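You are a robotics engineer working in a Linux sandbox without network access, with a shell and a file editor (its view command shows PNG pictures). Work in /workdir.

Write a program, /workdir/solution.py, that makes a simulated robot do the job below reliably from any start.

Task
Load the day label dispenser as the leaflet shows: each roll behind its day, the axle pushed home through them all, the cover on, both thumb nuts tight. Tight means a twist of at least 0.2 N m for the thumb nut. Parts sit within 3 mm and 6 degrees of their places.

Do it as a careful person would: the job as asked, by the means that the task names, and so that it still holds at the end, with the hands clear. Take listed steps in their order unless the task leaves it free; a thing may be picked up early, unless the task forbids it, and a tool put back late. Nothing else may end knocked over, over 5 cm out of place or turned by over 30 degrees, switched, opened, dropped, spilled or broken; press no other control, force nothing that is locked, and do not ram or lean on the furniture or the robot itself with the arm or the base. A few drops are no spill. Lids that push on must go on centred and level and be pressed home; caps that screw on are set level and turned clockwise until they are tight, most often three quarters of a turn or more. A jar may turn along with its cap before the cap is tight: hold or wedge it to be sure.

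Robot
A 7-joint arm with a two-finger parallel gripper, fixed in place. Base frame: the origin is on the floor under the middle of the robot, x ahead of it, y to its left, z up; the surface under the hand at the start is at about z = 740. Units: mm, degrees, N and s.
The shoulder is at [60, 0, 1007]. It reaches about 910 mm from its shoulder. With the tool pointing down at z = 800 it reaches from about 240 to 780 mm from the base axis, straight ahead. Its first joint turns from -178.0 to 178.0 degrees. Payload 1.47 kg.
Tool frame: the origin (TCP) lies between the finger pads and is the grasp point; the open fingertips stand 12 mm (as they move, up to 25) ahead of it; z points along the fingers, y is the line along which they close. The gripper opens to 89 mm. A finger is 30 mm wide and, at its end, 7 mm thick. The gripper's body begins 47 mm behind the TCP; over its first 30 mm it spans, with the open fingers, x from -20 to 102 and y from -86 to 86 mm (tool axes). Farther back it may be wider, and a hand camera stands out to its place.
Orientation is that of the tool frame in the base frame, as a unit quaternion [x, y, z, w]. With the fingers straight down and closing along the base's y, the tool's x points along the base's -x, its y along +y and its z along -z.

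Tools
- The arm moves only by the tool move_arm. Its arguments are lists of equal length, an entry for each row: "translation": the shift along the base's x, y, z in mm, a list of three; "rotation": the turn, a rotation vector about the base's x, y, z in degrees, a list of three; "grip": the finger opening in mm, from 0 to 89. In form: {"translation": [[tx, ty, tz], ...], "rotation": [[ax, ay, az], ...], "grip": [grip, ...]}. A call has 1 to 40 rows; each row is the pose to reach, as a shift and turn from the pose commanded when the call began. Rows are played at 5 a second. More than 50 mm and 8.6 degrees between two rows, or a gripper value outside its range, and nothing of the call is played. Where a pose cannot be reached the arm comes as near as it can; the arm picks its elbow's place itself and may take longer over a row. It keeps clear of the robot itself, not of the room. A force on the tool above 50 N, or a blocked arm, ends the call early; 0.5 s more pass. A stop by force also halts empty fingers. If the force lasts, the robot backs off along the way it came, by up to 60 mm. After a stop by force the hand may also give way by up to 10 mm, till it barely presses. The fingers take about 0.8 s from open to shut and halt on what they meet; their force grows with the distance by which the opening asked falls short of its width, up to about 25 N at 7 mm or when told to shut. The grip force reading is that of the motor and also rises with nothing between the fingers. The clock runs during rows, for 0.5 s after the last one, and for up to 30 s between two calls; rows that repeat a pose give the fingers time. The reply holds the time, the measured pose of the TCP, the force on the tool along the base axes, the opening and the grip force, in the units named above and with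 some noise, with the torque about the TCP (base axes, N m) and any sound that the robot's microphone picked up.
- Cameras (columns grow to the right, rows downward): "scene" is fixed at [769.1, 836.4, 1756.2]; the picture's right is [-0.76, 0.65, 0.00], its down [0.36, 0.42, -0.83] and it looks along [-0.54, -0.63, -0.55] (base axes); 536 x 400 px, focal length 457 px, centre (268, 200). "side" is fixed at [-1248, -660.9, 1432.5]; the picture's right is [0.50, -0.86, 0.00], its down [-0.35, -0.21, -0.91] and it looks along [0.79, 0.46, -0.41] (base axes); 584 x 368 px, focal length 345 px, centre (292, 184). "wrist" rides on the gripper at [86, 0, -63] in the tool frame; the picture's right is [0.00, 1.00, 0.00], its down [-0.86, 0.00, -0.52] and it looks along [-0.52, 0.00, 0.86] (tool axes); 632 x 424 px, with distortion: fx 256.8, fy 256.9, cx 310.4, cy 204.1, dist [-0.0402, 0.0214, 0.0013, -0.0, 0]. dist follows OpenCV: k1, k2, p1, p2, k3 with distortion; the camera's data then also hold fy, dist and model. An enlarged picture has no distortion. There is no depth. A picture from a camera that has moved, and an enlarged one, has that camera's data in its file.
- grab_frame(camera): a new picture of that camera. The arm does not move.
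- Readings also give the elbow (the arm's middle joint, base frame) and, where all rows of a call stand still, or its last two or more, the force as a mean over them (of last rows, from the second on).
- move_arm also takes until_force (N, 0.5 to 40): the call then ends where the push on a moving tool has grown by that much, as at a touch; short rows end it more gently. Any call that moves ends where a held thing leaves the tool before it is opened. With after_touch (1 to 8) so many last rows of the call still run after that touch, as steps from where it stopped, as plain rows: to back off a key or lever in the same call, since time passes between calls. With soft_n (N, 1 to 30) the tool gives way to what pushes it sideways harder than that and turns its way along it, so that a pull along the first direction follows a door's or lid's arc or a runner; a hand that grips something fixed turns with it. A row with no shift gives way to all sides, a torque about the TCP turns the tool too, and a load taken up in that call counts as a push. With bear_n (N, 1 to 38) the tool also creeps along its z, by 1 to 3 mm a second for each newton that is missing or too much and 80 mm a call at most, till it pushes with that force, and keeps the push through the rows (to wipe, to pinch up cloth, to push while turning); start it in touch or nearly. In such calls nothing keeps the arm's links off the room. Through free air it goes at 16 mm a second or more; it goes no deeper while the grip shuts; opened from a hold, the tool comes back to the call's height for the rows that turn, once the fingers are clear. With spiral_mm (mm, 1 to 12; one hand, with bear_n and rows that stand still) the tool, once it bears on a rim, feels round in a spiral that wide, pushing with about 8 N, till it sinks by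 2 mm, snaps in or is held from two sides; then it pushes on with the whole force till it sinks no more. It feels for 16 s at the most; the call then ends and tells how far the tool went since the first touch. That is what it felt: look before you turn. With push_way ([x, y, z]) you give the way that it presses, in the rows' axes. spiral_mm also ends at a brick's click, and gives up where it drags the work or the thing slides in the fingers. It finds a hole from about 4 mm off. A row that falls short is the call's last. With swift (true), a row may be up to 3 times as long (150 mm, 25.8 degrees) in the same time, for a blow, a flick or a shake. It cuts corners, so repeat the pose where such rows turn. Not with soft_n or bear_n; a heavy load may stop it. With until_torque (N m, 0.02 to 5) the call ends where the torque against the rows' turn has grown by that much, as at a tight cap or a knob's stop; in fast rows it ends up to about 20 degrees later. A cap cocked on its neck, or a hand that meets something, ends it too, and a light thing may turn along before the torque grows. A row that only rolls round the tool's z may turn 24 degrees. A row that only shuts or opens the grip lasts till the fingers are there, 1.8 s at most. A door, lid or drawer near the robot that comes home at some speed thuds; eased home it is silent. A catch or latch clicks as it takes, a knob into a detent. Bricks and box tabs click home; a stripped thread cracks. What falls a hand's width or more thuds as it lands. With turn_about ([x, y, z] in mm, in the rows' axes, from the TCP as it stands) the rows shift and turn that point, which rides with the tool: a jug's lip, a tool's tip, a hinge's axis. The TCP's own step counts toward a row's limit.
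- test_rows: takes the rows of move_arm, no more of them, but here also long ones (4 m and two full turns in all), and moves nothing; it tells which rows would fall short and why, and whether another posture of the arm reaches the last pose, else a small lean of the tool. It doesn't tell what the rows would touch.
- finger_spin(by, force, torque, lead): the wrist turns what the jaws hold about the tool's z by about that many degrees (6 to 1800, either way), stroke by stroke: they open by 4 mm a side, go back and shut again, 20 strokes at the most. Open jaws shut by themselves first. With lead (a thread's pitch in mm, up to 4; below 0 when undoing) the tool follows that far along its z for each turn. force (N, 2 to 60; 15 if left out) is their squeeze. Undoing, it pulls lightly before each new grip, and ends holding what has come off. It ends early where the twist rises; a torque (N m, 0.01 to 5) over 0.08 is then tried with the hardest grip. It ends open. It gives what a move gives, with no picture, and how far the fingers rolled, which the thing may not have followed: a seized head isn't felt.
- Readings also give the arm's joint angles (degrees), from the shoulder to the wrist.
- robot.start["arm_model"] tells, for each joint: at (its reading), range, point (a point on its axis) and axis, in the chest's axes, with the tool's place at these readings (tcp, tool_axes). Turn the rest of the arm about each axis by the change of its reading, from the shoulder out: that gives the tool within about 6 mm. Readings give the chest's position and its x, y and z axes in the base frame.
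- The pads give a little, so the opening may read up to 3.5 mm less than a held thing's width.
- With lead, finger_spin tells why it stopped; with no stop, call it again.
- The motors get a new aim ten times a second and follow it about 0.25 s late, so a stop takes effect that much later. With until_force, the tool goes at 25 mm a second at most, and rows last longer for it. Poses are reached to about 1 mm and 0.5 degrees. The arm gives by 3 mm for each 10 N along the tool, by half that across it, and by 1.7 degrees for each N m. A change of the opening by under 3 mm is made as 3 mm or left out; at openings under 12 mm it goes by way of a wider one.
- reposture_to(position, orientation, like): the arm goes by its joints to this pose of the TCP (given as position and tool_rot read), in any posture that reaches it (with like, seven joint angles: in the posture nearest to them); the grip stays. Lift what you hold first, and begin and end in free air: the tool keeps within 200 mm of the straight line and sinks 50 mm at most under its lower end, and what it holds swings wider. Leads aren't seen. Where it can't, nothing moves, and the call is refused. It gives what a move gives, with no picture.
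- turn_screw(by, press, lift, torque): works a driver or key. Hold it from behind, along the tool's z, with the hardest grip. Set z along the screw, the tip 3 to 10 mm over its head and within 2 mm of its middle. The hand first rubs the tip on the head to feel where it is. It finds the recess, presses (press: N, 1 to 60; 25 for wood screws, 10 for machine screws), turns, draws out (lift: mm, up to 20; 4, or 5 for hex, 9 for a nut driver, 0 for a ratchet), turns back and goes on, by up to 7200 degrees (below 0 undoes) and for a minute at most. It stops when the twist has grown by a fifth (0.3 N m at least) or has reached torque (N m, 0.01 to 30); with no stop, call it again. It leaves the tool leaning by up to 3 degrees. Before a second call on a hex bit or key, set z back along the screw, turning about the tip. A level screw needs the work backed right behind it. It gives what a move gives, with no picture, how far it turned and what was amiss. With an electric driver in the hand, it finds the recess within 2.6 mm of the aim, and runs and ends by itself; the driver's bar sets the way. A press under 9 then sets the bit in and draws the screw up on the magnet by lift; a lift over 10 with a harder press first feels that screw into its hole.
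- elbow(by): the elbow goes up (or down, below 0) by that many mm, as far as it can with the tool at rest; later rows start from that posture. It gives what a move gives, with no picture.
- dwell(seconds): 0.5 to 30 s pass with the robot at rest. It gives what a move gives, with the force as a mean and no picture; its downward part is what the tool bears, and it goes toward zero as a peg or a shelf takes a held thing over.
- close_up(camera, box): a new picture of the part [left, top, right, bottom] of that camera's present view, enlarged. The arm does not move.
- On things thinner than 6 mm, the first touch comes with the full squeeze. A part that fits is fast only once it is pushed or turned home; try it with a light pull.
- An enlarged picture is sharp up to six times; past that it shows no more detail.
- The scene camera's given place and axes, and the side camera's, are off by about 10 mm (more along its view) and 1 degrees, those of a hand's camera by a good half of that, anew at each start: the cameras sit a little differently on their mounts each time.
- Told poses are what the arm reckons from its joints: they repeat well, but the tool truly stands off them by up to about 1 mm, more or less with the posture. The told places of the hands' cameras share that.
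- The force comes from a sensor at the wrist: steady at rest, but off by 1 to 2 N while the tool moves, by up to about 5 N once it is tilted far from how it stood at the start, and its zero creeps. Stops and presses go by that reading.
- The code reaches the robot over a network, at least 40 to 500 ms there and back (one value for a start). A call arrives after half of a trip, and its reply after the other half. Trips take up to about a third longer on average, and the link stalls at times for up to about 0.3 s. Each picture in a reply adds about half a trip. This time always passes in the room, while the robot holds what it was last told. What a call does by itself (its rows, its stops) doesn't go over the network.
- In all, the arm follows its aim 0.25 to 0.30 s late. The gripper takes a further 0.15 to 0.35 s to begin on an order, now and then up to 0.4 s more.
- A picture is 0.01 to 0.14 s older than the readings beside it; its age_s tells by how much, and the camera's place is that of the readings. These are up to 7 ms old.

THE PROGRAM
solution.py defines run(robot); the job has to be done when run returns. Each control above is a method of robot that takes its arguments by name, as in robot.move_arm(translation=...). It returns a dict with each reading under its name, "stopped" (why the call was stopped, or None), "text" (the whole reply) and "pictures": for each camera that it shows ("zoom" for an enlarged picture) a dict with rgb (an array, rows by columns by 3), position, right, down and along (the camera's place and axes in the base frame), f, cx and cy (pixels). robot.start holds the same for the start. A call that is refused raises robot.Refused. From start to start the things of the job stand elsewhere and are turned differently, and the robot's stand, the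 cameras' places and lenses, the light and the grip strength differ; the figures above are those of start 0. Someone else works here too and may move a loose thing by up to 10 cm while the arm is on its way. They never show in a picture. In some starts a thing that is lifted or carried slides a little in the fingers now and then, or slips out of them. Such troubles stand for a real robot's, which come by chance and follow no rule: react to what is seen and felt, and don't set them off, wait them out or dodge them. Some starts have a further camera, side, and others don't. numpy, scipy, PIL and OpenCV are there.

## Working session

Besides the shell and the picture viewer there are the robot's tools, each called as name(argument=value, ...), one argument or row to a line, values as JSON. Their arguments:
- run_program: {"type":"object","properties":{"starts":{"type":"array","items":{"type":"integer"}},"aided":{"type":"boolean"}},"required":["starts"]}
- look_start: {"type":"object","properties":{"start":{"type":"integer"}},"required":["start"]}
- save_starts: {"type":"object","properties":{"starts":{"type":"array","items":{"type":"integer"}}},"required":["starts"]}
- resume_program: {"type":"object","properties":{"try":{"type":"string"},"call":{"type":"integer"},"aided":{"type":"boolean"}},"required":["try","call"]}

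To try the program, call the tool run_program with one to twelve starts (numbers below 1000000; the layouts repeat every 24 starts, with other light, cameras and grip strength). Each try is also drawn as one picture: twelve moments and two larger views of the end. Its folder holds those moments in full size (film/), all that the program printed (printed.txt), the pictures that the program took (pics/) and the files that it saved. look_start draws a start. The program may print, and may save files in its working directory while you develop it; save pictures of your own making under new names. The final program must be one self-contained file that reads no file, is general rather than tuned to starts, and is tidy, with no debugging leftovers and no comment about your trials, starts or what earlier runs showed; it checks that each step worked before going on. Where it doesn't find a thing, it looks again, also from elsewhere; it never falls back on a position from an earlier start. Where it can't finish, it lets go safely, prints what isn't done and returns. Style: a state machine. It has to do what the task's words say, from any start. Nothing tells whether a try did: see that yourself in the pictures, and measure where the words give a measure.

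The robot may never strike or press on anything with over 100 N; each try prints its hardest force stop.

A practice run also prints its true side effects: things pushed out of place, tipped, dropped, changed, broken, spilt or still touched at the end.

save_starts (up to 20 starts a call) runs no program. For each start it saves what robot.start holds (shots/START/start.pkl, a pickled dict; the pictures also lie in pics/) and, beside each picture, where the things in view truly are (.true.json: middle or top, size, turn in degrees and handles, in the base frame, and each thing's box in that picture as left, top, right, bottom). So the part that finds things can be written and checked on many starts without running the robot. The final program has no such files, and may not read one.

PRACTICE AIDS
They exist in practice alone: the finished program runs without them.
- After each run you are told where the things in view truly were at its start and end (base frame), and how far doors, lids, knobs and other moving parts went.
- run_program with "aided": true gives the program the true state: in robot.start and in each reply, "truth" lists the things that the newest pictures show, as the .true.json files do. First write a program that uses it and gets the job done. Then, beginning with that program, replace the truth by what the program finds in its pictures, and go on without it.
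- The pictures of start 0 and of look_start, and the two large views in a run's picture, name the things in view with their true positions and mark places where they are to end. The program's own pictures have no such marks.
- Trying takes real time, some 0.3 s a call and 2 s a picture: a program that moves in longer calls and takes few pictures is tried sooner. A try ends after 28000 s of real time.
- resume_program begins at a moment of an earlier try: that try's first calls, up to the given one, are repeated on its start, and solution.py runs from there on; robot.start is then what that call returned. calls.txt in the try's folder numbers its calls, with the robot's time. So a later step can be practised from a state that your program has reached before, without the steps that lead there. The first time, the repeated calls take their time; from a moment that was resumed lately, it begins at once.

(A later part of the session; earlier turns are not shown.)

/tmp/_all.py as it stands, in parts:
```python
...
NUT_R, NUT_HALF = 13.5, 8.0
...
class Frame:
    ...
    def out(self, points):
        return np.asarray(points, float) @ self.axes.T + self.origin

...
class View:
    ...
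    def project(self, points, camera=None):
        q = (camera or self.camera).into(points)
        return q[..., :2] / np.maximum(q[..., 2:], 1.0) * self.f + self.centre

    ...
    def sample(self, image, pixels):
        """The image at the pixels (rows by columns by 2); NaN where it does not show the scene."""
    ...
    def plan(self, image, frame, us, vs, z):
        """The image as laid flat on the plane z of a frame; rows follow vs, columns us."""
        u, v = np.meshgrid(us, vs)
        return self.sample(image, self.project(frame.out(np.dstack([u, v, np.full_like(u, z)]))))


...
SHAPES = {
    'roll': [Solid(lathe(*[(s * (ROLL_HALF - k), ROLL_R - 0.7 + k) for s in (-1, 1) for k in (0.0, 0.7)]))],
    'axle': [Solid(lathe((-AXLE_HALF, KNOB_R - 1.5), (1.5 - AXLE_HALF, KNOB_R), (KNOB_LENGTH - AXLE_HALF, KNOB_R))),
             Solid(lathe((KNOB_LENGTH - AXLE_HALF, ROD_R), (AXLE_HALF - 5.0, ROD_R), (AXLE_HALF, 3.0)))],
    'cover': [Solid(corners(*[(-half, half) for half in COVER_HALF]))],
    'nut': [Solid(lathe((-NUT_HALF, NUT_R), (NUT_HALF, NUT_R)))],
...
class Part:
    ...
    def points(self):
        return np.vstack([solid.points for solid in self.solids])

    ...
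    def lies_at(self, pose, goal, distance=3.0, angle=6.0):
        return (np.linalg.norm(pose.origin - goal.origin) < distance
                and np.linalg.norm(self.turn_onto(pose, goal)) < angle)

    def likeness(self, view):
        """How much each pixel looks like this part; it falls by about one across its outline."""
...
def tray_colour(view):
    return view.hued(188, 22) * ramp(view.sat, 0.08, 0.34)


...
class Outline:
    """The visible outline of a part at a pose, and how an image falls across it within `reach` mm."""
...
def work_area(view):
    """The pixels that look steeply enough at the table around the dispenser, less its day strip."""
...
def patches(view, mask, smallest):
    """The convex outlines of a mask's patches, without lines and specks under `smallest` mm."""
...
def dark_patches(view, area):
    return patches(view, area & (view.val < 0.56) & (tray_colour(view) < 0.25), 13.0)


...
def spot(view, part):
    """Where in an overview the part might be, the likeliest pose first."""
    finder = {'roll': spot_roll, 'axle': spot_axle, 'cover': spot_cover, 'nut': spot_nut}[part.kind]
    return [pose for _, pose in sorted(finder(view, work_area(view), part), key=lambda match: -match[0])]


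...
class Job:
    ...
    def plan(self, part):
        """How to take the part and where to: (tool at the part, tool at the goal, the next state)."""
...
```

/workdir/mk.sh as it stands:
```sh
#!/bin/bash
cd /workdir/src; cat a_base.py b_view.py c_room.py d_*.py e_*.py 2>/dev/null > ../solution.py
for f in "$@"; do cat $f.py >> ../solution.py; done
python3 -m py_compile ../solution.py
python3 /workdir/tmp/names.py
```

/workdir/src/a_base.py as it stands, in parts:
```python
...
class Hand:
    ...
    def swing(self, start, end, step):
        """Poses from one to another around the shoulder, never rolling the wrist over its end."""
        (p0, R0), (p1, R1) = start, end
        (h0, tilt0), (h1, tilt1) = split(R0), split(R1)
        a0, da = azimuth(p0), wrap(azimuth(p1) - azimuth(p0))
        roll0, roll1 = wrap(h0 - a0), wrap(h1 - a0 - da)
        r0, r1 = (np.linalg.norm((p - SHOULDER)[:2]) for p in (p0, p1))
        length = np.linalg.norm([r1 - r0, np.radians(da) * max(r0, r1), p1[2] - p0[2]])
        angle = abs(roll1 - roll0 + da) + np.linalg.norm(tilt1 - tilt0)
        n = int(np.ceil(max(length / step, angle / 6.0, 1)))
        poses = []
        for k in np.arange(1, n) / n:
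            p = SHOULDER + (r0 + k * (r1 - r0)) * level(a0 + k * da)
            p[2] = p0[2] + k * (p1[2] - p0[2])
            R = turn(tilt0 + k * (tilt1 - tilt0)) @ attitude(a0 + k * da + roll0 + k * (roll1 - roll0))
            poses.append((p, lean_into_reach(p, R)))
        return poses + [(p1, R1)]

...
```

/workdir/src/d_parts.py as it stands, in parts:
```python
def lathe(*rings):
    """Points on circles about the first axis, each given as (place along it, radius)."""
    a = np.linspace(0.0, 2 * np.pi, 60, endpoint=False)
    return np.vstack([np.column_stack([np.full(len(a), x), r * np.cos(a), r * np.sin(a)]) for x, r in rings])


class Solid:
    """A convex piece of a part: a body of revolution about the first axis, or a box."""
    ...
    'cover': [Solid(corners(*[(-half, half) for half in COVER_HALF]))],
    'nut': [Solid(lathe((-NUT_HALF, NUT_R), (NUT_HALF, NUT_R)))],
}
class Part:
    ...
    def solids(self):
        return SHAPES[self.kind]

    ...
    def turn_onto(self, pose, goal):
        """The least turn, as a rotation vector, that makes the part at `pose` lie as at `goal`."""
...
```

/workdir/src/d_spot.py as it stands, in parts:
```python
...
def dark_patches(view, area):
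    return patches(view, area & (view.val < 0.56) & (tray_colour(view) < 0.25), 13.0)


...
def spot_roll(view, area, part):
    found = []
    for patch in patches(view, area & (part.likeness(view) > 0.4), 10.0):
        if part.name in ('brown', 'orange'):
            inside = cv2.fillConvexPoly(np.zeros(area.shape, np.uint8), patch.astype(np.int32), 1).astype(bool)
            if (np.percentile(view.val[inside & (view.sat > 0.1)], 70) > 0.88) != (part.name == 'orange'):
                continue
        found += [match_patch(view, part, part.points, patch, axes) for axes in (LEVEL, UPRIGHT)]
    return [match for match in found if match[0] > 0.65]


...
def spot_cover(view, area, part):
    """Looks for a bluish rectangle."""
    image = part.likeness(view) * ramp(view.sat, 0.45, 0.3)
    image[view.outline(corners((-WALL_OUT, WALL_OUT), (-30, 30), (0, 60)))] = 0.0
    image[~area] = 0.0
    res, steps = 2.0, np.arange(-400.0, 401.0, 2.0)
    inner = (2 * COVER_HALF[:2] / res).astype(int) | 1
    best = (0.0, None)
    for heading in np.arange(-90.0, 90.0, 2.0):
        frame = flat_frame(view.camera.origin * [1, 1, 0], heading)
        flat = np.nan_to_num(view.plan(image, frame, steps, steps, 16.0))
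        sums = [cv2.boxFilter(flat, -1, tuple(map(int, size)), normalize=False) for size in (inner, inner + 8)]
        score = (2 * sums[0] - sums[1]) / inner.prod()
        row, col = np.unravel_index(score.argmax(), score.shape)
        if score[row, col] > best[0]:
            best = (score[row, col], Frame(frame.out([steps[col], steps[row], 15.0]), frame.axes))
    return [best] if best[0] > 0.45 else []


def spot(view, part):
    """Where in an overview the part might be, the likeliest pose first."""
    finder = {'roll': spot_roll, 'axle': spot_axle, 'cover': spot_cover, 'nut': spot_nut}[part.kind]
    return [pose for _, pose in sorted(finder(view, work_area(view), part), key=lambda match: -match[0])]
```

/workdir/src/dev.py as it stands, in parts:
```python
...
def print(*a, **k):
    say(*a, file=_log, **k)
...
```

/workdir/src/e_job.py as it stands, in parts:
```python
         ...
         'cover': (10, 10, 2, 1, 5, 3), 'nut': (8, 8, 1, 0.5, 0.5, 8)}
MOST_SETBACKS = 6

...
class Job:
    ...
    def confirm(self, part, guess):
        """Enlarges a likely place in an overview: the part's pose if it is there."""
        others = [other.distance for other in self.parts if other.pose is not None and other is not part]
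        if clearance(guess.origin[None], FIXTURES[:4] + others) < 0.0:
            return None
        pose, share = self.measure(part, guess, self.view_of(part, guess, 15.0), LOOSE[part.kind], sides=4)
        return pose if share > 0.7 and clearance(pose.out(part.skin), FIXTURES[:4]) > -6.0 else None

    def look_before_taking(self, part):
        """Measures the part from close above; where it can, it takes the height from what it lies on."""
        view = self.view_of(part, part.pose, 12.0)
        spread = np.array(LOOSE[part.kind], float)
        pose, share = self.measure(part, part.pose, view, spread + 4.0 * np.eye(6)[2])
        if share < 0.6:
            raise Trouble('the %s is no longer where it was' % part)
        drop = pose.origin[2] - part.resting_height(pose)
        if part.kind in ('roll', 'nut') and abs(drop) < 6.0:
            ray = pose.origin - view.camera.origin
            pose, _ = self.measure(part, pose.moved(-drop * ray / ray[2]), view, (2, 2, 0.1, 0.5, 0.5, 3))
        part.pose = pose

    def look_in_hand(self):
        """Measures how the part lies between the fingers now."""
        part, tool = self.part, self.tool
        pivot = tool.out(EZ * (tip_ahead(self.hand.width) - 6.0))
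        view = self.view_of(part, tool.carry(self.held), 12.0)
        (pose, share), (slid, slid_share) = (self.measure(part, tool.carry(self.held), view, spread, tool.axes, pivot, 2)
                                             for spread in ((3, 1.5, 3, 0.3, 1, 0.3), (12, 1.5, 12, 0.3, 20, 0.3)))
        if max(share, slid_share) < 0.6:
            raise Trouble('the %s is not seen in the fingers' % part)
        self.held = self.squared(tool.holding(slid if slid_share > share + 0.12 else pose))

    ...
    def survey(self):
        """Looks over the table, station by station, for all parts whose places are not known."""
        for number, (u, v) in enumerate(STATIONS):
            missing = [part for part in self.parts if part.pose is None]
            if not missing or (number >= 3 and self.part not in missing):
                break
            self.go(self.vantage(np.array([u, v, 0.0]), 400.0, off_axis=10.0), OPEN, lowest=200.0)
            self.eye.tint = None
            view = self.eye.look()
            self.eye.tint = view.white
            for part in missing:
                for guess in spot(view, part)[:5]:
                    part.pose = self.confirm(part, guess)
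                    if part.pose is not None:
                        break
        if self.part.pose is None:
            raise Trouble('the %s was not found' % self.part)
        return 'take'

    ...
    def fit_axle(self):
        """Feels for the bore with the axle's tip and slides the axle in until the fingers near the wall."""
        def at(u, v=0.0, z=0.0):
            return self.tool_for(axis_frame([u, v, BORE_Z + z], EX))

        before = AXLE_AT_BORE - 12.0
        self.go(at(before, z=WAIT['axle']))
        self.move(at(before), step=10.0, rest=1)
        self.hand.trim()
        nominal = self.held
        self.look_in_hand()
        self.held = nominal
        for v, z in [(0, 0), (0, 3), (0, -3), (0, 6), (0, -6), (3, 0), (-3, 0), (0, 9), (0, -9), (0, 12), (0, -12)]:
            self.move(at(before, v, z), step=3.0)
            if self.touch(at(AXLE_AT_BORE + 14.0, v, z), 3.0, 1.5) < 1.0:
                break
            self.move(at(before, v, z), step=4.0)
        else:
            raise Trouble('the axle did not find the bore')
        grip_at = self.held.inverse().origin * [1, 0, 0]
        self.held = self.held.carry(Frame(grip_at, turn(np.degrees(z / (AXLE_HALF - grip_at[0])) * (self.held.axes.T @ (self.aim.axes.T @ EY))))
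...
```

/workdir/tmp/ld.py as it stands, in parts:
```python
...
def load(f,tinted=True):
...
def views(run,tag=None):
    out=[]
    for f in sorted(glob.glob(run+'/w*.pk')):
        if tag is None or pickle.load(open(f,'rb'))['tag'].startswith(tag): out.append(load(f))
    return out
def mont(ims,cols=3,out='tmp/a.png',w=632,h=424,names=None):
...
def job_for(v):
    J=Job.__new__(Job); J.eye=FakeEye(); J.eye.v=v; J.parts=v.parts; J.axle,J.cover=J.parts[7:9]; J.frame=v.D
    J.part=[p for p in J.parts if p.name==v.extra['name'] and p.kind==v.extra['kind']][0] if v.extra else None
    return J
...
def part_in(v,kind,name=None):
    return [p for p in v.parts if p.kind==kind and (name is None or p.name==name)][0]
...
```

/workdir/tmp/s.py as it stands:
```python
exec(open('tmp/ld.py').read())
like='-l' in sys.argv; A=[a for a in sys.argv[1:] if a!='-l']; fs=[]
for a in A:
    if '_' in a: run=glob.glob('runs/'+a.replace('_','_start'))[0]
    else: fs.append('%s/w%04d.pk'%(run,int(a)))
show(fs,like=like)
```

```bash
cd /workdir && python3 - <<'E'
s=open('src/d_parts.py').read()
s=s.replace("'nut': [Solid(lathe((-NUT_HALF, NUT_R), (NUT_HALF, NUT_R)))],","'nut': [Solid(lathe((-NUT_HALF, 7.0), (-2.5, NUT_R), (NUT_HALF, NUT_R)))],")
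open('src/d_parts.py','w').write(s)
s=open('src/e_job.py').read()
s=s.replace("MOST_SETBACKS = 6","SURE = {'roll': 0.65, 'axle': 0.55, 'cover': 0.8, 'nut': 0.7}                 # the share of its outline that must be found\nMOST_SETBACKS = 6")
s=s.replace("LOOSE[part.kind], sides=4)\n        return pose if share > 0.7 and","LOOSE[part.kind])\n        return pose if share > SURE[part.kind] + 0.05 and")
s=s.replace("""spread + 4.0 * np.eye(6)[2])
        if share < 0.6:""","""spread + 8.0 * np.eye(6)[2])
        if share < SURE[part.kind]:""")
s=s.replace("if max(share, slid_share) < 0.6:","if max(share, slid_share) < SURE[part.kind]:")
open('src/e_job.py','w').write(s)
E
cat > tmp/t7.py <<'E'
exec(open('tmp/ld.py').read())
for r in sorted(glob.glob('runs/025_*')):
    V=views(r,'overview'); P=V[-1].parts; out=[]
    for p in P:
        if p.pose is None: out.append(str(p)+':?'); continue
        s=''
        for v in V:
            c=p.solids[0].middle; px=v.project(p.pose.out(c))
            vis=0<px[0]<631 and 0<px[1]<423 and work_area(v)[int(px[1]),int(px[0])]
            G=spot(v,p)
            hit=[i for i,g in enumerate(G) if np.linalg.norm(g.out(c)-p.pose.out(c))<10 and np.linalg.norm(p.turn_onto(g,p.pose))<(4 if p.kind in('axle','cover') else 15)]
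            s+=str(hit[0]) if hit else 'x' if vis else '.'
        out.append(p.name[:3]+':'+s)
    print(r[-2:],' '.join(out))
E
time python3 tmp/t7.py
```

```text
26 blu:0..0 yel:00.0 red:0..0 bro:00.0 gre:0..0 ora:0..0 bla:x..x axl:x000 cov:x00. MON:21xx SUN:00.1
27 blu:0..0 yel:00.0 red:0..0 bro:00.0 gre:0..0 ora:0..0 bla:x..x axl:00.0 cov:0x0. MON:110x SUN:00.x
28 blu:0..0 yel:0..0 red:0..0 bro:00.0 gre:0..0 ora:0..0 bla:x..x axl:0010 cov:xx0. MON:0100 SUN:101x
29 blu:0..0 yel:00.0 red:0..0 bro:00.0 gre:0..0 ora:0..0 bla:0..x axl:x000 cov:0x0. MON:11.x SUN:00.0
32 blu:0..0 yel:0..0 red:0..0 bro:00.0 gre:0..0 ora:0..0 bla:0..0 axl:0000 cov:000x MON:10.x SUN:0..0
37 blu:0xx0 yel:0000 red:0xx0 bro:00x0 gre:00x0 ora:00x0 bla:x0xx axl:0000 cov:.x0. MON:002x SUN:1100
38 blu:0.x0 yel:0000 red:0.x0 bro:00x0 gre:00x0 ora:0.x0 bla:00xx axl:0.0. cov:x00. MON:0010 SUN:1101
44 blu:00x0 yel:000. red:00x0 bro:00xx gre:00x0 ora:00x0 bla:x0xx axl:000. cov:0.0. MON:100x SUN:011x
real	1m6.263s
user	1m5.345s
sys	0m4.886s
```

```bash
cd /workdir && cat > tmp/t8.py <<'E'
exec(open('tmp/ld.py').read())
ims=[]
for r,i in ((26,0),(27,3),(28,1)):
    v=views('runs/025_start%d'%r,'overview')[i]
    a=work_area(v); b=part_in(v,'roll','black'); L=b.likeness(v)
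    im=v.rgb.copy()
    for P in patches(v,a&(L>0.4),10.0): cv2.polylines(im,[P.astype(np.int32)],True,(255,0,255),1)
    for P in dark_patches(v,a): cv2.polylines(im,[P.astype(np.int32)],True,(0,255,0),1)
    for g in spot(v,part_in(v,'cover')): cv2.polylines(im,[cv2.convexHull(v.project(g.out(SHAPES['cover'][0].points)).astype(np.int32))],True,(255,0,0),1)
    ims+=[im,np.dstack([L,part_in(v,'cover').likeness(v),a*0.3])]
mont(ims[::2]+ims[1::2])
E
python3 tmp/t8.py
```

```text
(no output)
```

View /workdir/tmp/a.png

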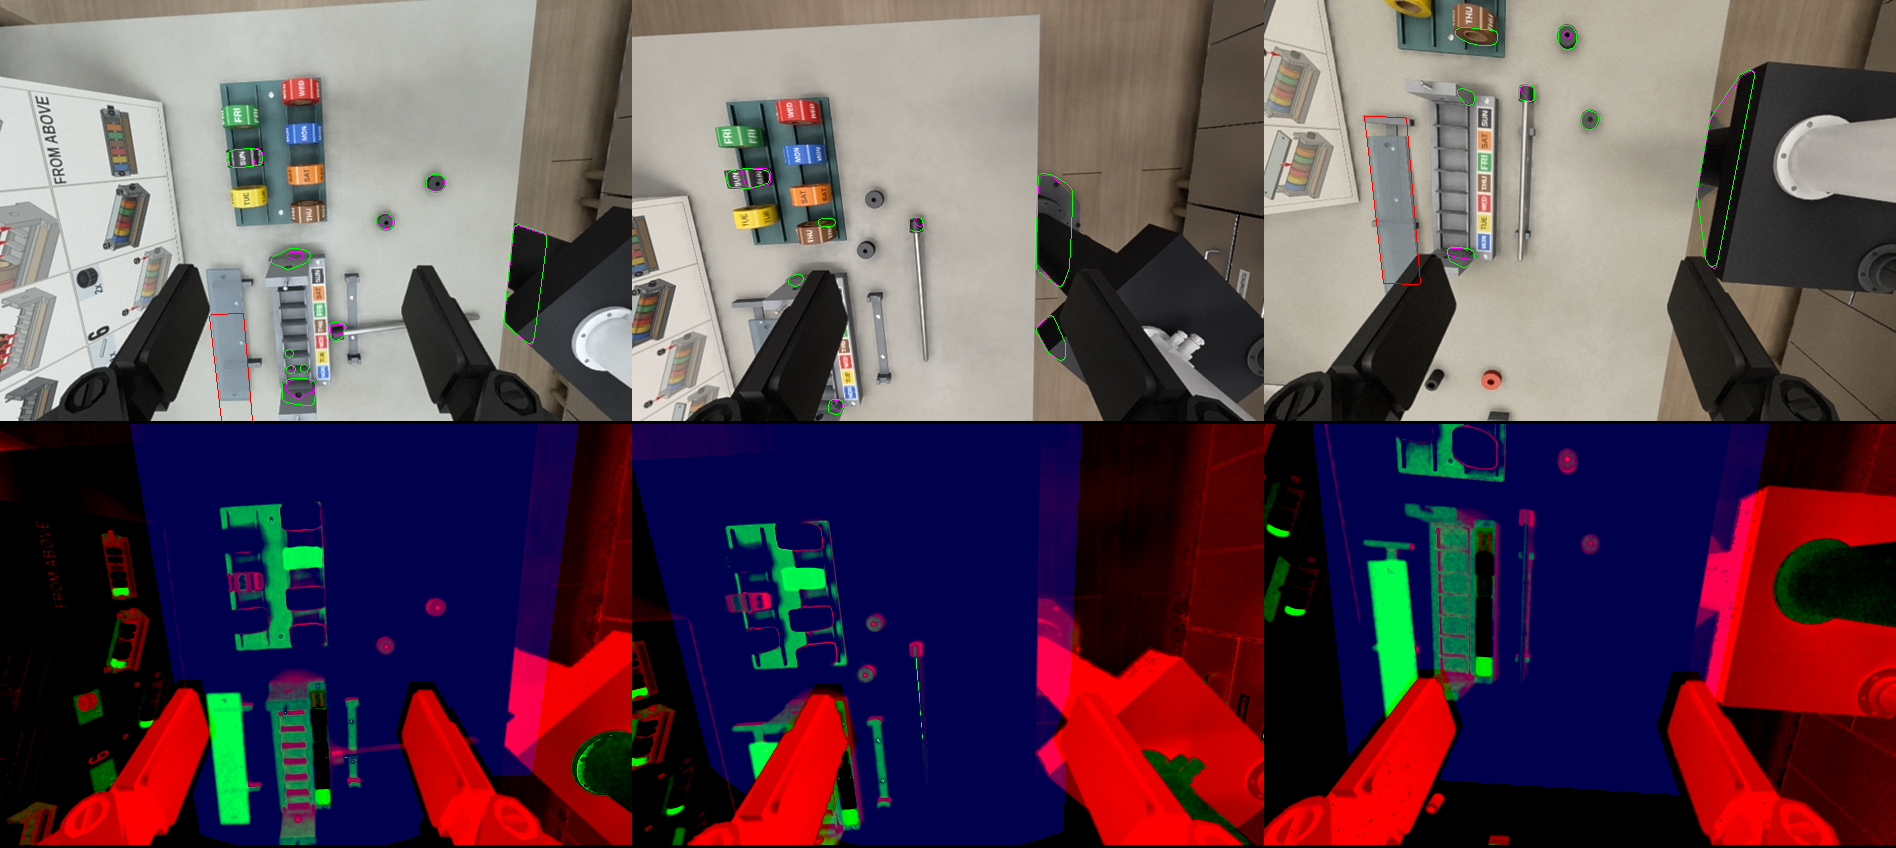

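```bash
cd /workdir && python3 - <<'E'
s=open('src/d_spot.py').read()
s=s.replace("    return patches(view, area & (view.val < 0.56) & (tray_colour(view) < 0.25), 13.0)",
"    plain = area & (tray_colour(view) < 0.25)\n    return [patch for limit in (0.42, 0.55, 0.68) for patch in patches(view, plain & (view.val < limit), 13.0)]")
s=s.replace("    for patch in patches(view, area & (part.likeness(view) > 0.4), 10.0):","    for patch in patches(view, area & (part.likeness(view) > (0.2 if part.name == 'black' else 0.4)), 10.0):")
s=s.replace("    image[~area] = 0.0\n","    image[~area] = np.nan\n")
s=s.replace("flat = np.nan_to_num(view.plan(image, frame, steps, steps, 16.0))","flat = np.nan_to_num(view.plan(image, frame, steps, steps, 16.0), nan=0.4)")
s=s.replace("tuple(map(int, size)), normalize=False) for size in (inner, inner + 8)]","tuple(map(int, size)), normalize=False, borderType=cv2.BORDER_CONSTANT)\n                for size in (inner, inner + 8)]")
s=s.replace("""    return [pose for _, pose in sorted(finder(view, work_area(view), part), key=lambda match: -match[0])]""",
"""    poses = []
    for _, pose in sorted(finder(view, work_area(view), part), key=lambda match: -match[0]):
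        if not any(part.lies_at(pose, other, 8.0, 30.0) for other in poses):
            poses.append(pose)
    return poses""")
open('src/d_spot.py','w').write(s)
E
time python3 tmp/t7.py
```

```text
26 blu:0..0 yel:00.0 red:0..0 bro:00.0 gre:0..0 ora:0..0 bla:0..0 axl:x000 cov:000. MON:0071 SUN:11.0
27 blu:0..0 yel:00.0 red:0..0 bro:00.0 gre:0..0 ora:0..0 bla:0..0 axl:00.0 cov:x00. MON:0001 SUN:11.0
28 blu:0..0 yel:0..0 red:0..0 bro:00.0 gre:0..0 ora:0..0 bla:0..0 axl:0020 cov:x00. MON:1101 SUN:0010
29 blu:0..0 yel:00.0 red:0..0 bro:00.0 gre:0..0 ora:0..0 bla:0..0 axl:x000 cov:x00. MON:11.1 SUN:00.0
32 blu:0..0 yel:0..0 red:0..0 bro:00.0 gre:0..0 ora:0..0 bla:0..0 axl:1000 cov:000x MON:10.1 SUN:0..0
37 blu:0xx0 yel:0000 red:0xx0 bro:00x0 gre:00x0 ora:00x0 bla:00x0 axl:00x1 cov:.00. MON:2110 SUN:0001
38 blu:0.x0 yel:0000 red:0.x0 bro:00x0 gre:00x0 ora:0.x0 bla:00x0 axl:0.0. cov:x00. MON:1010 SUN:0101
44 blu:00x0 yel:000. red:00x0 bro:00xx gre:00x0 ora:00x0 bla:00x0 axl:001. cov:000. MON:0001 SUN:1110
real	1m12.753s
user	1m11.986s
sys	0m5.231s
```

```bash
cd /workdir && sed -i 's/spot(view, part)\[:5\]/spot(view, part)[:8]/' src/e_job.py && ./mk.sh dev m
```

```text
(no output)
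```

resume_program(
  try="023_start1",
  call=153,
  aided=true,
)

```text
start 1: the program ran to its end; ended at 363 s after 14 calls; force stops 0; side effects: dl axle is still touched; picture: runs/026_start1/film.png
truly, at the start (base frame, mm): blue label roll middle [570.0, -343.0, 770.0], turned 0.0 degrees; yellow label roll middle [656.0, -259.0, 770.0], turned 0.0 degrees; red label roll middle [570.0, -399.0, 770.0], turned 0.0 degrees; brown label roll middle [570.0, -231.0, 770.0], turned 0.0 degrees; green label roll middle [656.0, -371.0, 770.0], turned 0.0 degrees; orange label roll middle [570.0, -287.0, 770.0], turned 0.0 degrees; black label roll middle [656.0, -315.0, 770.0], turned 0.0 degrees; axle rod middle [421.0, -94.0, 748.0], turned 22.0 degrees; clear cover middle [691.0, 57.0, 755.0], turned -79.0 degrees; thumb nut middle [473.0, -265.0, 748.0], turned -72.0 degrees; thumb nut middle [380.0, -232.0, 748.0], turned -95.0 degrees
truly, at the end (base frame, mm): blue label roll middle [603.0, 68.0, 786.0], turned 0.0 degrees; yellow label roll middle [603.0, 37.0, 786.0], turned 0.0 degrees; red label roll middle [603.0, 6.0, 786.0], turned 0.0 degrees; brown label roll middle [603.0, -24.0, 786.0], turned 0.0 degrees; green label roll middle [603.0, -55.0, 786.0], turned 0.0 degrees; orange label roll middle [603.0, -86.0, 786.0], turned 0.0 degrees; black label roll middle [603.0, -118.0, 786.0], turned 0.0 degrees; axle rod middle [606.0, -290.0, 786.0], turned -90.0 degrees; clear cover middle [691.0, 57.0, 755.0], turned -79.0 degrees; thumb nut middle [473.0, -265.0, 748.0], turned -72.0 degrees; thumb nut middle [380.0, -232.0, 748.0], turned -95.0 degrees; day label leaflet middle [895.0, -69.0, 873.0], turned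 -94.0 degrees
resume from /workdir/runs/023_start1/c0153.ck 0.10000000000002274
TROUBLE n=165 fit_axle axle the axle is not seen in the fingers
end fit_axle calls 166 t 361.9 ['axle', 'cover', 'MON nut', 'SUN nut']
```

```bash
cd /workdir && grep -v TRUE runs/026_start1/log.txt | cut -c1-200; grep "TRUE axle" runs/026_start1/log.txt | head -1; python3 tmp/s.py 026_1 165
```

```text
   [154 t=326.5] 1  p=[-90.8   0.  127.3] F=[ 0.2 -0.6 -0. ] M=[0.09 0.04 0.  ] w=63.7 gf=0.0   
CHECKPOINT take 154 326.5
STATE take axle t=326
   [155 t=336.1] 40  p=[-55.7 129.6 139.5] F=[-0.2  0.1 -0.2] M=[-0.01 -0.02  0.  ] w=39.7 gf=0.1   
   [156 t=338.0] 6  p=[-52.4 139.4 103.2] F=[-0.5 -0.7 -0.6] M=[ 0.03 -0.08  0.  ] w=39.7 gf=0.1   
  MEASURE w0157 axle q 0.58 [-68.6 183.2   8.5] moved [ 3.  -0.4  0.4] [ 0. -0. -1.] h 111.9 z -1.3 err [ 1.2 -1.5  0.4] true yaw -68.1 tilt 1
   [158 t=340.6] 4  p=[-50.3 137.9  83.1] F=[-0.3 -0.3 -0.2] M=[ 0.02 -0.02  0.  ] w=24.3 gf=0.1   
   [159 t=344.2] 14 {'until_force': 5.0} p=[-49.8 137.   28.3] F=[-0.4 -0.3 -0.1] M=[ 0.04 -0.06 -0.02] w=24.3 gf=0.1   
   [160 t=346.3] 4  p=[-49.8 136.9  28.5] F=[-0.2 -0.4  0.2] M=[-0.06 -0.04  0.01] w=10.0 gf=22.3   
   [161 t=349.4] 6 {'until_force': 15.0} p=[-49.5 137.3  88.7] F=[ 0.1 -0.3 -1.7] M=[ 0.01 -0.   -0.02] w=10.0 gf=22.7   
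STATE fit_axle axle t=349
   [162 t=358.1] 40  p=[-286.4    7.1  139.8] F=[-0.  -0.5 -0.9] M=[0.09 0.06 0.  ] w=10.0 gf=23.2   
   [163 t=360.2] 7  p=[-316.6   -0.3  104.9] F=[-0.4 -0.7 -2.1] M=[ 0.11 -0.01  0.  ] w=10.0 gf=22.6   
   [164 t=361.9] 5  p=[-316.6   -0.7   64.8] F=[-0.1 -0.4 -1.4] M=[ 0.07  0.01 -0.01] w=10.0 gf=22.9   
  MEASURE w0165 axle q 0.02 [-266.5   -0.9   45.9] moved [-0.   0.1 -0.1] [0. 0. 0.] h -0.3 z 0.2 err [-0.2 -1.  -0.3] true yaw 179.9 tilt 0
  MEASURE w0165 axle q 0.52 [-268.4    0.1   59.2] moved [-1.9  1.1 13.3] [ -0.1 -10.3   0. ] h -0.2 z 10.4 err [-2.1 -0.  13. ] true yaw 179.9 tilt 0
TROUBLE fit_axle axle the axle is not seen in the fingers
   TRUE axle rod [-266.3    0.2   46.2] yaw 179.9 tilt 0 [775.0, 797.0] pitch 0.0 
```

View /workdir/tmp/a.png

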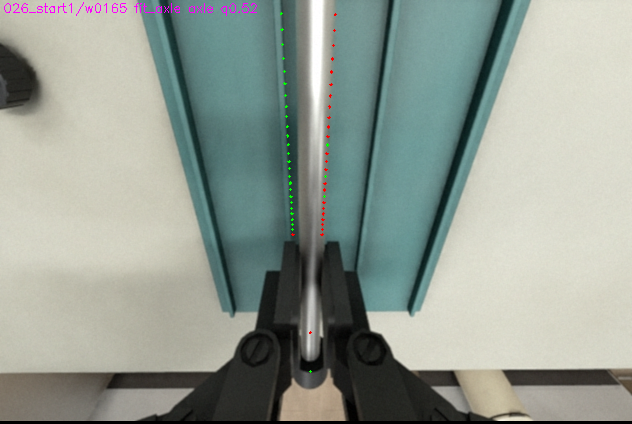

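```bash
cd /workdir && cat > tmp/t9.py <<'E'
exec(open('tmp/ld.py').read())
v=load('runs/026_start1/w0165.pk'); J=job_for(v); g=v.extra['guess']
o=Outline(v,J.part.likeness(v),J.part,g,4.0,())
print(o.offsets[[0,1,-1]])
raw=v.sample(J.part.likeness(v),o.pixels[:,None]+o.offsets[:,None]*(o.across/np.sum(o.across**2,1)[:,None])[:,None])
for i in range(0,len(o.points),8):
    print(o.points[i].round(0),o.pixels[i].round(0),'%.1f %.2f'%(o.edge[i],o.fall[i]),' '.join('%.2f'%x for x in raw[i,::4]))
cv2.imwrite('tmp/a.png',cv2.resize(v.rgb[:,216:416,::-1],None,fx=2.5,fy=2.5,interpolation=cv2.INTER_CUBIC))
E
python3 tmp/t9.py
```

```text
[-4.6  -4.45  4.55]
[-130.   -1.   11.] [309. 389.] -0.3 0.00 nan nan nan nan nan nan 0.32 0.20 0.09 0.02 0.00 -0.00 -0.00 0.00 0.01 0.01
[27. -5.  1.] [329.  80.] -2.2 0.10 -0.19 -0.21 -0.20 -0.19 -0.10 -0.02 0.04 0.09 0.14 0.15 0.14 0.13 0.12 0.12 0.12 0.12
[ 8. -5.  1.] [326. 147.] -1.1 0.20 0.00 -0.00 -0.02 -0.03 -0.07 -0.06 0.07 0.18 0.22 0.21 0.18 0.16 0.16 0.15 0.14 0.13
[-11.  -5.   1.] [324. 199.] -1.0 0.10 0.15 0.13 0.11 0.11 0.10 0.10 0.16 0.20 0.21 0.19 0.16 0.15 0.14 0.13 0.14 0.13
[-27.   5.   0.] [297. 234.] 2.8 0.13 0.35 0.37 0.36 0.34 0.33 0.33 0.36 0.46 0.52 0.55 0.56 0.55 0.49 0.40 0.36 0.37
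[-8.  5.  0.] [296. 190.] 2.7 0.27 0.18 0.23 0.27 0.28 0.26 0.25 0.27 0.41 0.48 0.50 0.52 0.54 0.43 0.27 0.24 0.28
[11.  5.  0.] [295. 136.] 2.9 0.27 0.06 0.17 0.23 0.25 0.25 0.26 0.31 0.45 0.52 0.55 0.57 0.60 0.54 0.35 0.30 0.32
[31.  5.  0.] [294.  66.] 2.8 0.28 -0.07 0.07 0.16 0.21 0.24 0.25 0.27 0.31 0.32 0.34 0.36 0.39 0.40 0.22 0.16 0.18
```

```bash
cd /workdir && python3 - <<'E'
s=open('src/e_job.py').read()
s=s.replace("""        nominal = self.held
        self.look_in_hand()
        self.held = nominal
""","")
s=s.replace("'axle': 0.55,","'axle': 0.5,")
open('src/e_job.py','w').write(s)
E
python3 tmp/s.py 026_1 157 -l; ./mk.sh dev m
```

```text
(no output)
```

resume_program(
  try="023_start1",
  call=153,
  aided=true,
)

```text
start 1: the program ran to its end; ended at 441 s after 46 calls; force stops 0; side effects: none; picture: runs/027_start1/film.png
truly, at the start (base frame, mm): blue label roll middle [570.0, -343.0, 770.0], turned 0.0 degrees; yellow label roll middle [656.0, -259.0, 770.0], turned 0.0 degrees; red label roll middle [570.0, -399.0, 770.0], turned 0.0 degrees; brown label roll middle [570.0, -231.0, 770.0], turned 0.0 degrees; green label roll middle [656.0, -371.0, 770.0], turned 0.0 degrees; orange label roll middle [570.0, -287.0, 770.0], turned 0.0 degrees; black label roll middle [656.0, -315.0, 770.0], turned 0.0 degrees; axle rod middle [421.0, -94.0, 748.0], turned 22.0 degrees; clear cover middle [691.0, 57.0, 755.0], turned -79.0 degrees; thumb nut middle [473.0, -265.0, 748.0], turned -72.0 degrees; thumb nut middle [380.0, -232.0, 748.0], turned -95.0 degrees
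truly, at the end (base frame, mm): blue label roll middle [606.0, 69.0, 786.0], turned 0.0 degrees; yellow label roll middle [606.0, 38.0, 786.0], turned 0.0 degrees; red label roll middle [605.0, 7.0, 786.0], turned 0.0 degrees; brown label roll middle [603.0, -24.0, 786.0], turned 0.0 degrees; green label roll middle [603.0, -55.0, 786.0], turned 0.0 degrees; orange label roll middle [603.0, -86.0, 786.0], turned 0.0 degrees; black label roll middle [603.0, -118.0, 786.0], turned 0.0 degrees; axle rod middle [606.0, -38.0, 785.0], turned -90.0 degrees; clear cover middle [691.0, 57.0, 755.0], turned -79.0 degrees; thumb nut middle [473.0, -265.0, 748.0], turned -72.0 degrees; thumb nut middle [380.0, -232.0, 748.0], turned -95.0 degrees; day label leaflet middle [895.0, -69.0, 873.0], turned -94.0 degrees; spacer sleeve middle [650.0, 340.0, 752.0], turned -90.0 degrees; spindle nut middle [750.0, 340.0, 749.0], turned -90.0 degrees; bearing ring middle [550.0, 340.0, 745.0], turned -90.0 degrees
resume from /workdir/runs/023_start1/c0153.ck 0.10000000000002274
TROUBLE n=197 take cover the cover is no longer where it was
end take calls 198 t 439.7 ['cover', 'MON nut', 'SUN nut']
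```

```bash
cd /workdir && grep -v TRUE runs/027_start1/log.txt | tail -n +12 | cut -c1-200 | head -70
```

```text
   [162 t=357.9] 40  p=[-285.6    7.1  139.6] F=[-0.  -0.3 -1.6] M=[ 0.05  0.03 -0.01] w=10.0 gf=22.3   
   [163 t=360.0] 7  p=[-316.3   -0.   104.7] F=[-0.3 -0.6 -1.8] M=[ 0.1   0.05 -0.01] w=10.0 gf=22.2   
   [164 t=361.7] 5  p=[-316.5   -0.2   65. ] F=[-0.3 -0.6 -1.3] M=[ 0.09 -0.01  0.  ] w=10.0 gf=22.4   
   [165 t=362.6] 1  p=[-316.5   -0.2   65.2] F=[-0.3 -0.5 -1.4] M=[ 0.1  -0.03  0.  ] w=10.0 gf=22.3   
   [166 t=366.9] 18 {'until_force': 3.0} p=[-290.1   -0.6   65.1] F=[-0.4 -0.2 -1.6] M=[ 0.03 -0.02 -0.01] w=10.0 gf=22.3   
   [167 t=367.8] 1 {'until_force': 10.0} p=[-290.4   -0.6   65. ] F=[-0.3 -0.1 -1.6] M=[ 0.02 -0.04  0.  ] w=10.0 gf=22.5   
   [168 t=374.5] 30 {'until_force': 6.0} p=[-142.3   -0.    64.8] F=[-0.3 -0.2 -1.2] M=[ 0.03 -0.01 -0.01] w=10.0 gf=22.4   
   [169 t=376.4] 4  p=[-142.3   -0.1   65. ] F=[-0.2 -0.3 -0.4] M=[ 0.07 -0.04 -0.01] w=24.0 gf=0.1   
   [170 t=379.5] 6 {'until_force': 10.0} p=[-142.1    0.3  125. ] F=[-0.3 -0.3 -0.1] M=[ 0.04 -0.04 -0.01] w=24.0 gf=0.0   
   [171 t=380.4] 1  p=[-141.9    0.1  125. ] F=[-0.2 -0.2 -0.3] M=[ 0.03 -0.03 -0.01] w=24.0 gf=0.1   
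CHECKPOINT push_axle 171 380.4
STATE push_axle axle t=380
   [172 t=388.1] 35  p=[-217.1   -0.7  132.8] F=[-0.2 -0.5  0. ] M=[ 0.02 -0.01 -0.01] w=59.9 gf=0.0   
  MEASURE w0173 axle q 0.67 [-93.3   0.2  44.2] moved [-1.1  0.2  0. ] [ 0.  -0.   0.5] h 0.5 z -2.5 err [-0.   0.4 -0.9] true yaw 179.9 tilt 11
   [174 t=390.0] 4  p=[-219.3   -0.8  117.6] F=[-0.1 -0.1 -0. ] M=[ 0.02 -0.02  0.  ] w=35.9 gf=0.1   
   [175 t=393.5] 14 {'until_force': 5.0} p=[-221.8   -1.2   62.6] F=[-0.2 -0.3  0.1] M=[ 0.04 -0.03  0.  ] w=35.9 gf=0.1   
   [176 t=395.4] 4  p=[-221.8   -1.3   62.9] F=[-0.2 -0.4  0.1] M=[ 0.07 -0.03  0.01] w=21.6 gf=27.5   
   [177 t=397.4] 6 {'until_force': 15.0} p=[-222.3   -0.2   58.5] F=[-0.7  0.   1.7] M=[-0.   -0.19 -0.01] w=21.6 gf=27.1   
   [178 t=402.1] 23 {'until_force': 6.0} p=[-167.    -0.9   61.1] F=[1.1 0.7 2.8] M=[0.03 0.04 0.04] w=21.6 gf=27.2 stopped in row 21: TOUCH  
   [179 t=405.2] 12 {'until_force': 6.0} p=[-160.2   -0.9   61.3] F=[-3.1  1.3  5.8] M=[ 0.05 -0.    0.06] w=21.6 gf=27.3   
   [180 t=408.2] 19 {'until_force': 6.0} p=[-151.6   -0.8   61.8] F=[-0.4 -0.5  1.2] M=[ 0.1   0.02 -0.03] w=21.6 gf=27.1 stopped in row 12: TOUCH  
   [181 t=410.4] 15 {'until_force': 6.0} p=[-151.5    0.1   62.1] F=[-1.2 -0.3  0.6] M=[ 0.13 -0.01 -0.02] w=21.6 gf=27.3 stopped in row 8: TOUCH  
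   [182 t=412.7] 8 {'until_force': 15.0} p=[-157.4   -0.8   61.9] F=[ 0.3 -0.3  0.2] M=[0.08 0.1  0.01] w=21.6 gf=27.0   
   [183 t=413.6] 1 {'until_force': 6.0} p=[-156.3   -0.8   61.5] F=[-1.4  0.5  1.8] M=[0.09 0.11 0.04] w=21.6 gf=27.4   
   [184 t=416.5] 19 {'until_force': 6.0} p=[-151.8   -0.3   62. ] F=[-1.5  0.3  1. ] M=[ 0.05  0.11 -0.07] w=21.6 gf=27.6 stopped in row 11: TOUCH  
   [185 t=418.7] 15 {'until_force': 6.0} p=[-151.8   -0.7   62. ] F=[-1.5 -0.2  0.4] M=[ 0.06 -0.   -0.02] w=21.6 gf=27.0 stopped in row 8: TOUCH  
   [186 t=420.8] 7 {'until_force': 15.0} p=[-157.5   -0.5   62.5] F=[-0.5  0.   0.6] M=[0.07 0.08 0.  ] w=21.6 gf=27.0   
   [187 t=421.7] 1 {'until_force': 6.0} p=[-155.3   -1.    62.5] F=[-0.3 -0.4  0. ] M=[ 0.06  0.1  -0.02] w=21.6 gf=27.6   
   [188 t=426.0] 18 {'until_force': 6.0} p=[-143.4   -0.9   62.8] F=[-1.9 -0.5  0.3] M=[ 0.02  0.01 -0.04] w=21.6 gf=27.3 stopped in row 18: TOUCH  
   [189 t=428.0] 7 {'until_force': 6.0} p=[-143.5   -0.9   62.8] F=[-1.3 -0.7 -0.1] M=[ 0.02  0.15 -0.01] w=21.6 gf=27.8 stopped in row 7: TOUCH  
   [190 t=429.1] 2  p=[-143.7   -1.    62.7] F=[0.9 0.6 2.5] M=[0.07 0.05 0.01] w=21.6 gf=27.4   
   [191 t=431.0] 4  p=[-144.4   -0.7   61.6] F=[0.1 0.  0.6] M=[ 0.02 -0.04  0.  ] w=35.6 gf=0.0   
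   [192 t=434.6] 7 {'until_force': 10.0} p=[-144.4   -1.   131.8] F=[-0.4 -0.5 -0.2] M=[ 0.06 -0.05  0.  ] w=35.6 gf=0.1   
  MEASURE w0193 axle q 0.60 [-13.4  -0.1  46. ] moved [-0.9 -0.1 -0. ] [ 0. -0. -0.] h -0.0 z 0.0 err [0.8 0.3 0.8] true yaw 179.9 tilt 11
STATE choose axle t=435
   [194 t=435.8] 1  p=[-144.5   -0.9  131.5] F=[-0.3 -0.4 -0.2] M=[ 0.06 -0.05 -0.01] w=35.6 gf=0.1   
CHECKPOINT take 194 435.8
STATE take cover t=436
   [195 t=438.6] 10  p=[ 38.8 -95.7 108.2] F=[-0.2 -0.5 -0.6] M=[ 0.06 -0.02  0.  ] w=86.1 gf=0.1   
   [196 t=439.7] 2  p=[ 38.9 -94.8 103.8] F=[-0.1 -0.2 -0.1] M=[ 0.03 -0.01 -0.01] w=86.1 gf=0.0   
  MEASURE w0197 cover q 0.75 [ 85.  -85.4  12.4] moved [ 3.3  0.3 -1.9] [-0.  -0.4  0.1] h 11.4 z -0.2 err [ 4.5  0.2 -2.8] true yaw -169.1 tilt 0
TROUBLE take cover the cover is no longer where it was
```

```bash
cd /workdir && grep frame runs/022_start1/log.txt | head -2; grep "TRUE" runs/027_start1/log.txt | head -9; ls shots/1 shots/1/pics runs/027_start1; python3 -c "
import json;d=json.load(open('shots/1/pics/000_scene.true.json'));print(type(d));print(json.dumps(d)[:900])"
```

```text
frame [ 1.26 -0.53 -0.17] 0.13400248458344777
   TRUE blue label roll [92.7 -0.7 46.2] yaw -90.1 tilt 90 [755.0, 816.0]  
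   TRUE yellow label roll [61.7 -0.6 46.2] yaw -90.1 tilt 90 [755.0, 816.0]  
   TRUE red label roll [30.7  0.5 46.2] yaw -90.1 tilt 90 [755.0, 816.0]  
   TRUE brown label roll [-0.3  2.5 46.2] yaw -90.1 tilt 90 [756.0, 816.0]  
   TRUE green label roll [-31.3   2.6  46.2] yaw -90.1 tilt 90 [755.0, 816.0]  
   TRUE orange label roll [-62.3   2.7  46.2] yaw -90.1 tilt 90 [756.0, 815.0]  
   TRUE black label roll [-94.3   2.8  46.2] yaw -90.1 tilt 90 [756.0, 816.0]  
   TRUE axle rod [-14.3  -0.4  45.2] yaw 179.9 tilt 11 [772.0, 798.0] pitch 0.1 
   TRUE clear cover [ 80.5 -85.7  15.2] yaw -169.1 tilt 0 [752.0, 758.0]  
runs/027_start1:
c0154.ck
c0171.ck
c0194.ck
calls.txt
film
film.png
log.txt
pics
printed.txt
solution.py
w0157.pk
w0173.pk
w0193.pk
w0197.pk

shots/1:
pics
start.pkl

shots/1/pics:
000_scene.json
000_scene.png
000_scene.true.json
000_side.json
000_side.png
000_side.true.json
000_wrist.json
000_wrist.png
000_wrist.true.json
<class 'dict'>
{"time_s": 0.0, "things": [{"name": "blue label roll", "centre": [570.0, -343.0, 770.0], "size": [52.0, 52.0, 25.0], "yaw": 0.0, "tilt": 90, "foot_top_z": [742.0, 798.0], "box": [179, 177, 193, 188]}, {"name": "yellow label roll", "centre": [656.0, -259.0, 770.0], "size": [52.0, 52.0, 25.0], "yaw": 0.0, "tilt": 90, "foot_top_z": [742.0, 798.0], "box": [154, 187, 168, 201]}, {"name": "red label roll", "centre": [570.0, -399.0, 770.0], "size": [52.0, 52.0, 25.0], "yaw": 0.0, "tilt": 90, "foot_top_z": [742.0, 798.0], "box": [182, 170, 195, 181]}, {"name": "brown label roll", "centre": [570.0, -231.0, 770.0], "size": [52.0, 52.0, 25.0], "yaw": 0.0, "tilt": 90, "foot_top_z": [742.0, 798.0], "box": [173, 191, 187, 205]}, {"name": "green label roll", "centre": [656.0, -371.0, 770.0], "size": [52.0, 52.0, 25.0], "yaw": 0.0, "tilt":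 90, "foot_top_z": [742.0, 798.0], "box": [162, 173, 175, 185]}, 
```

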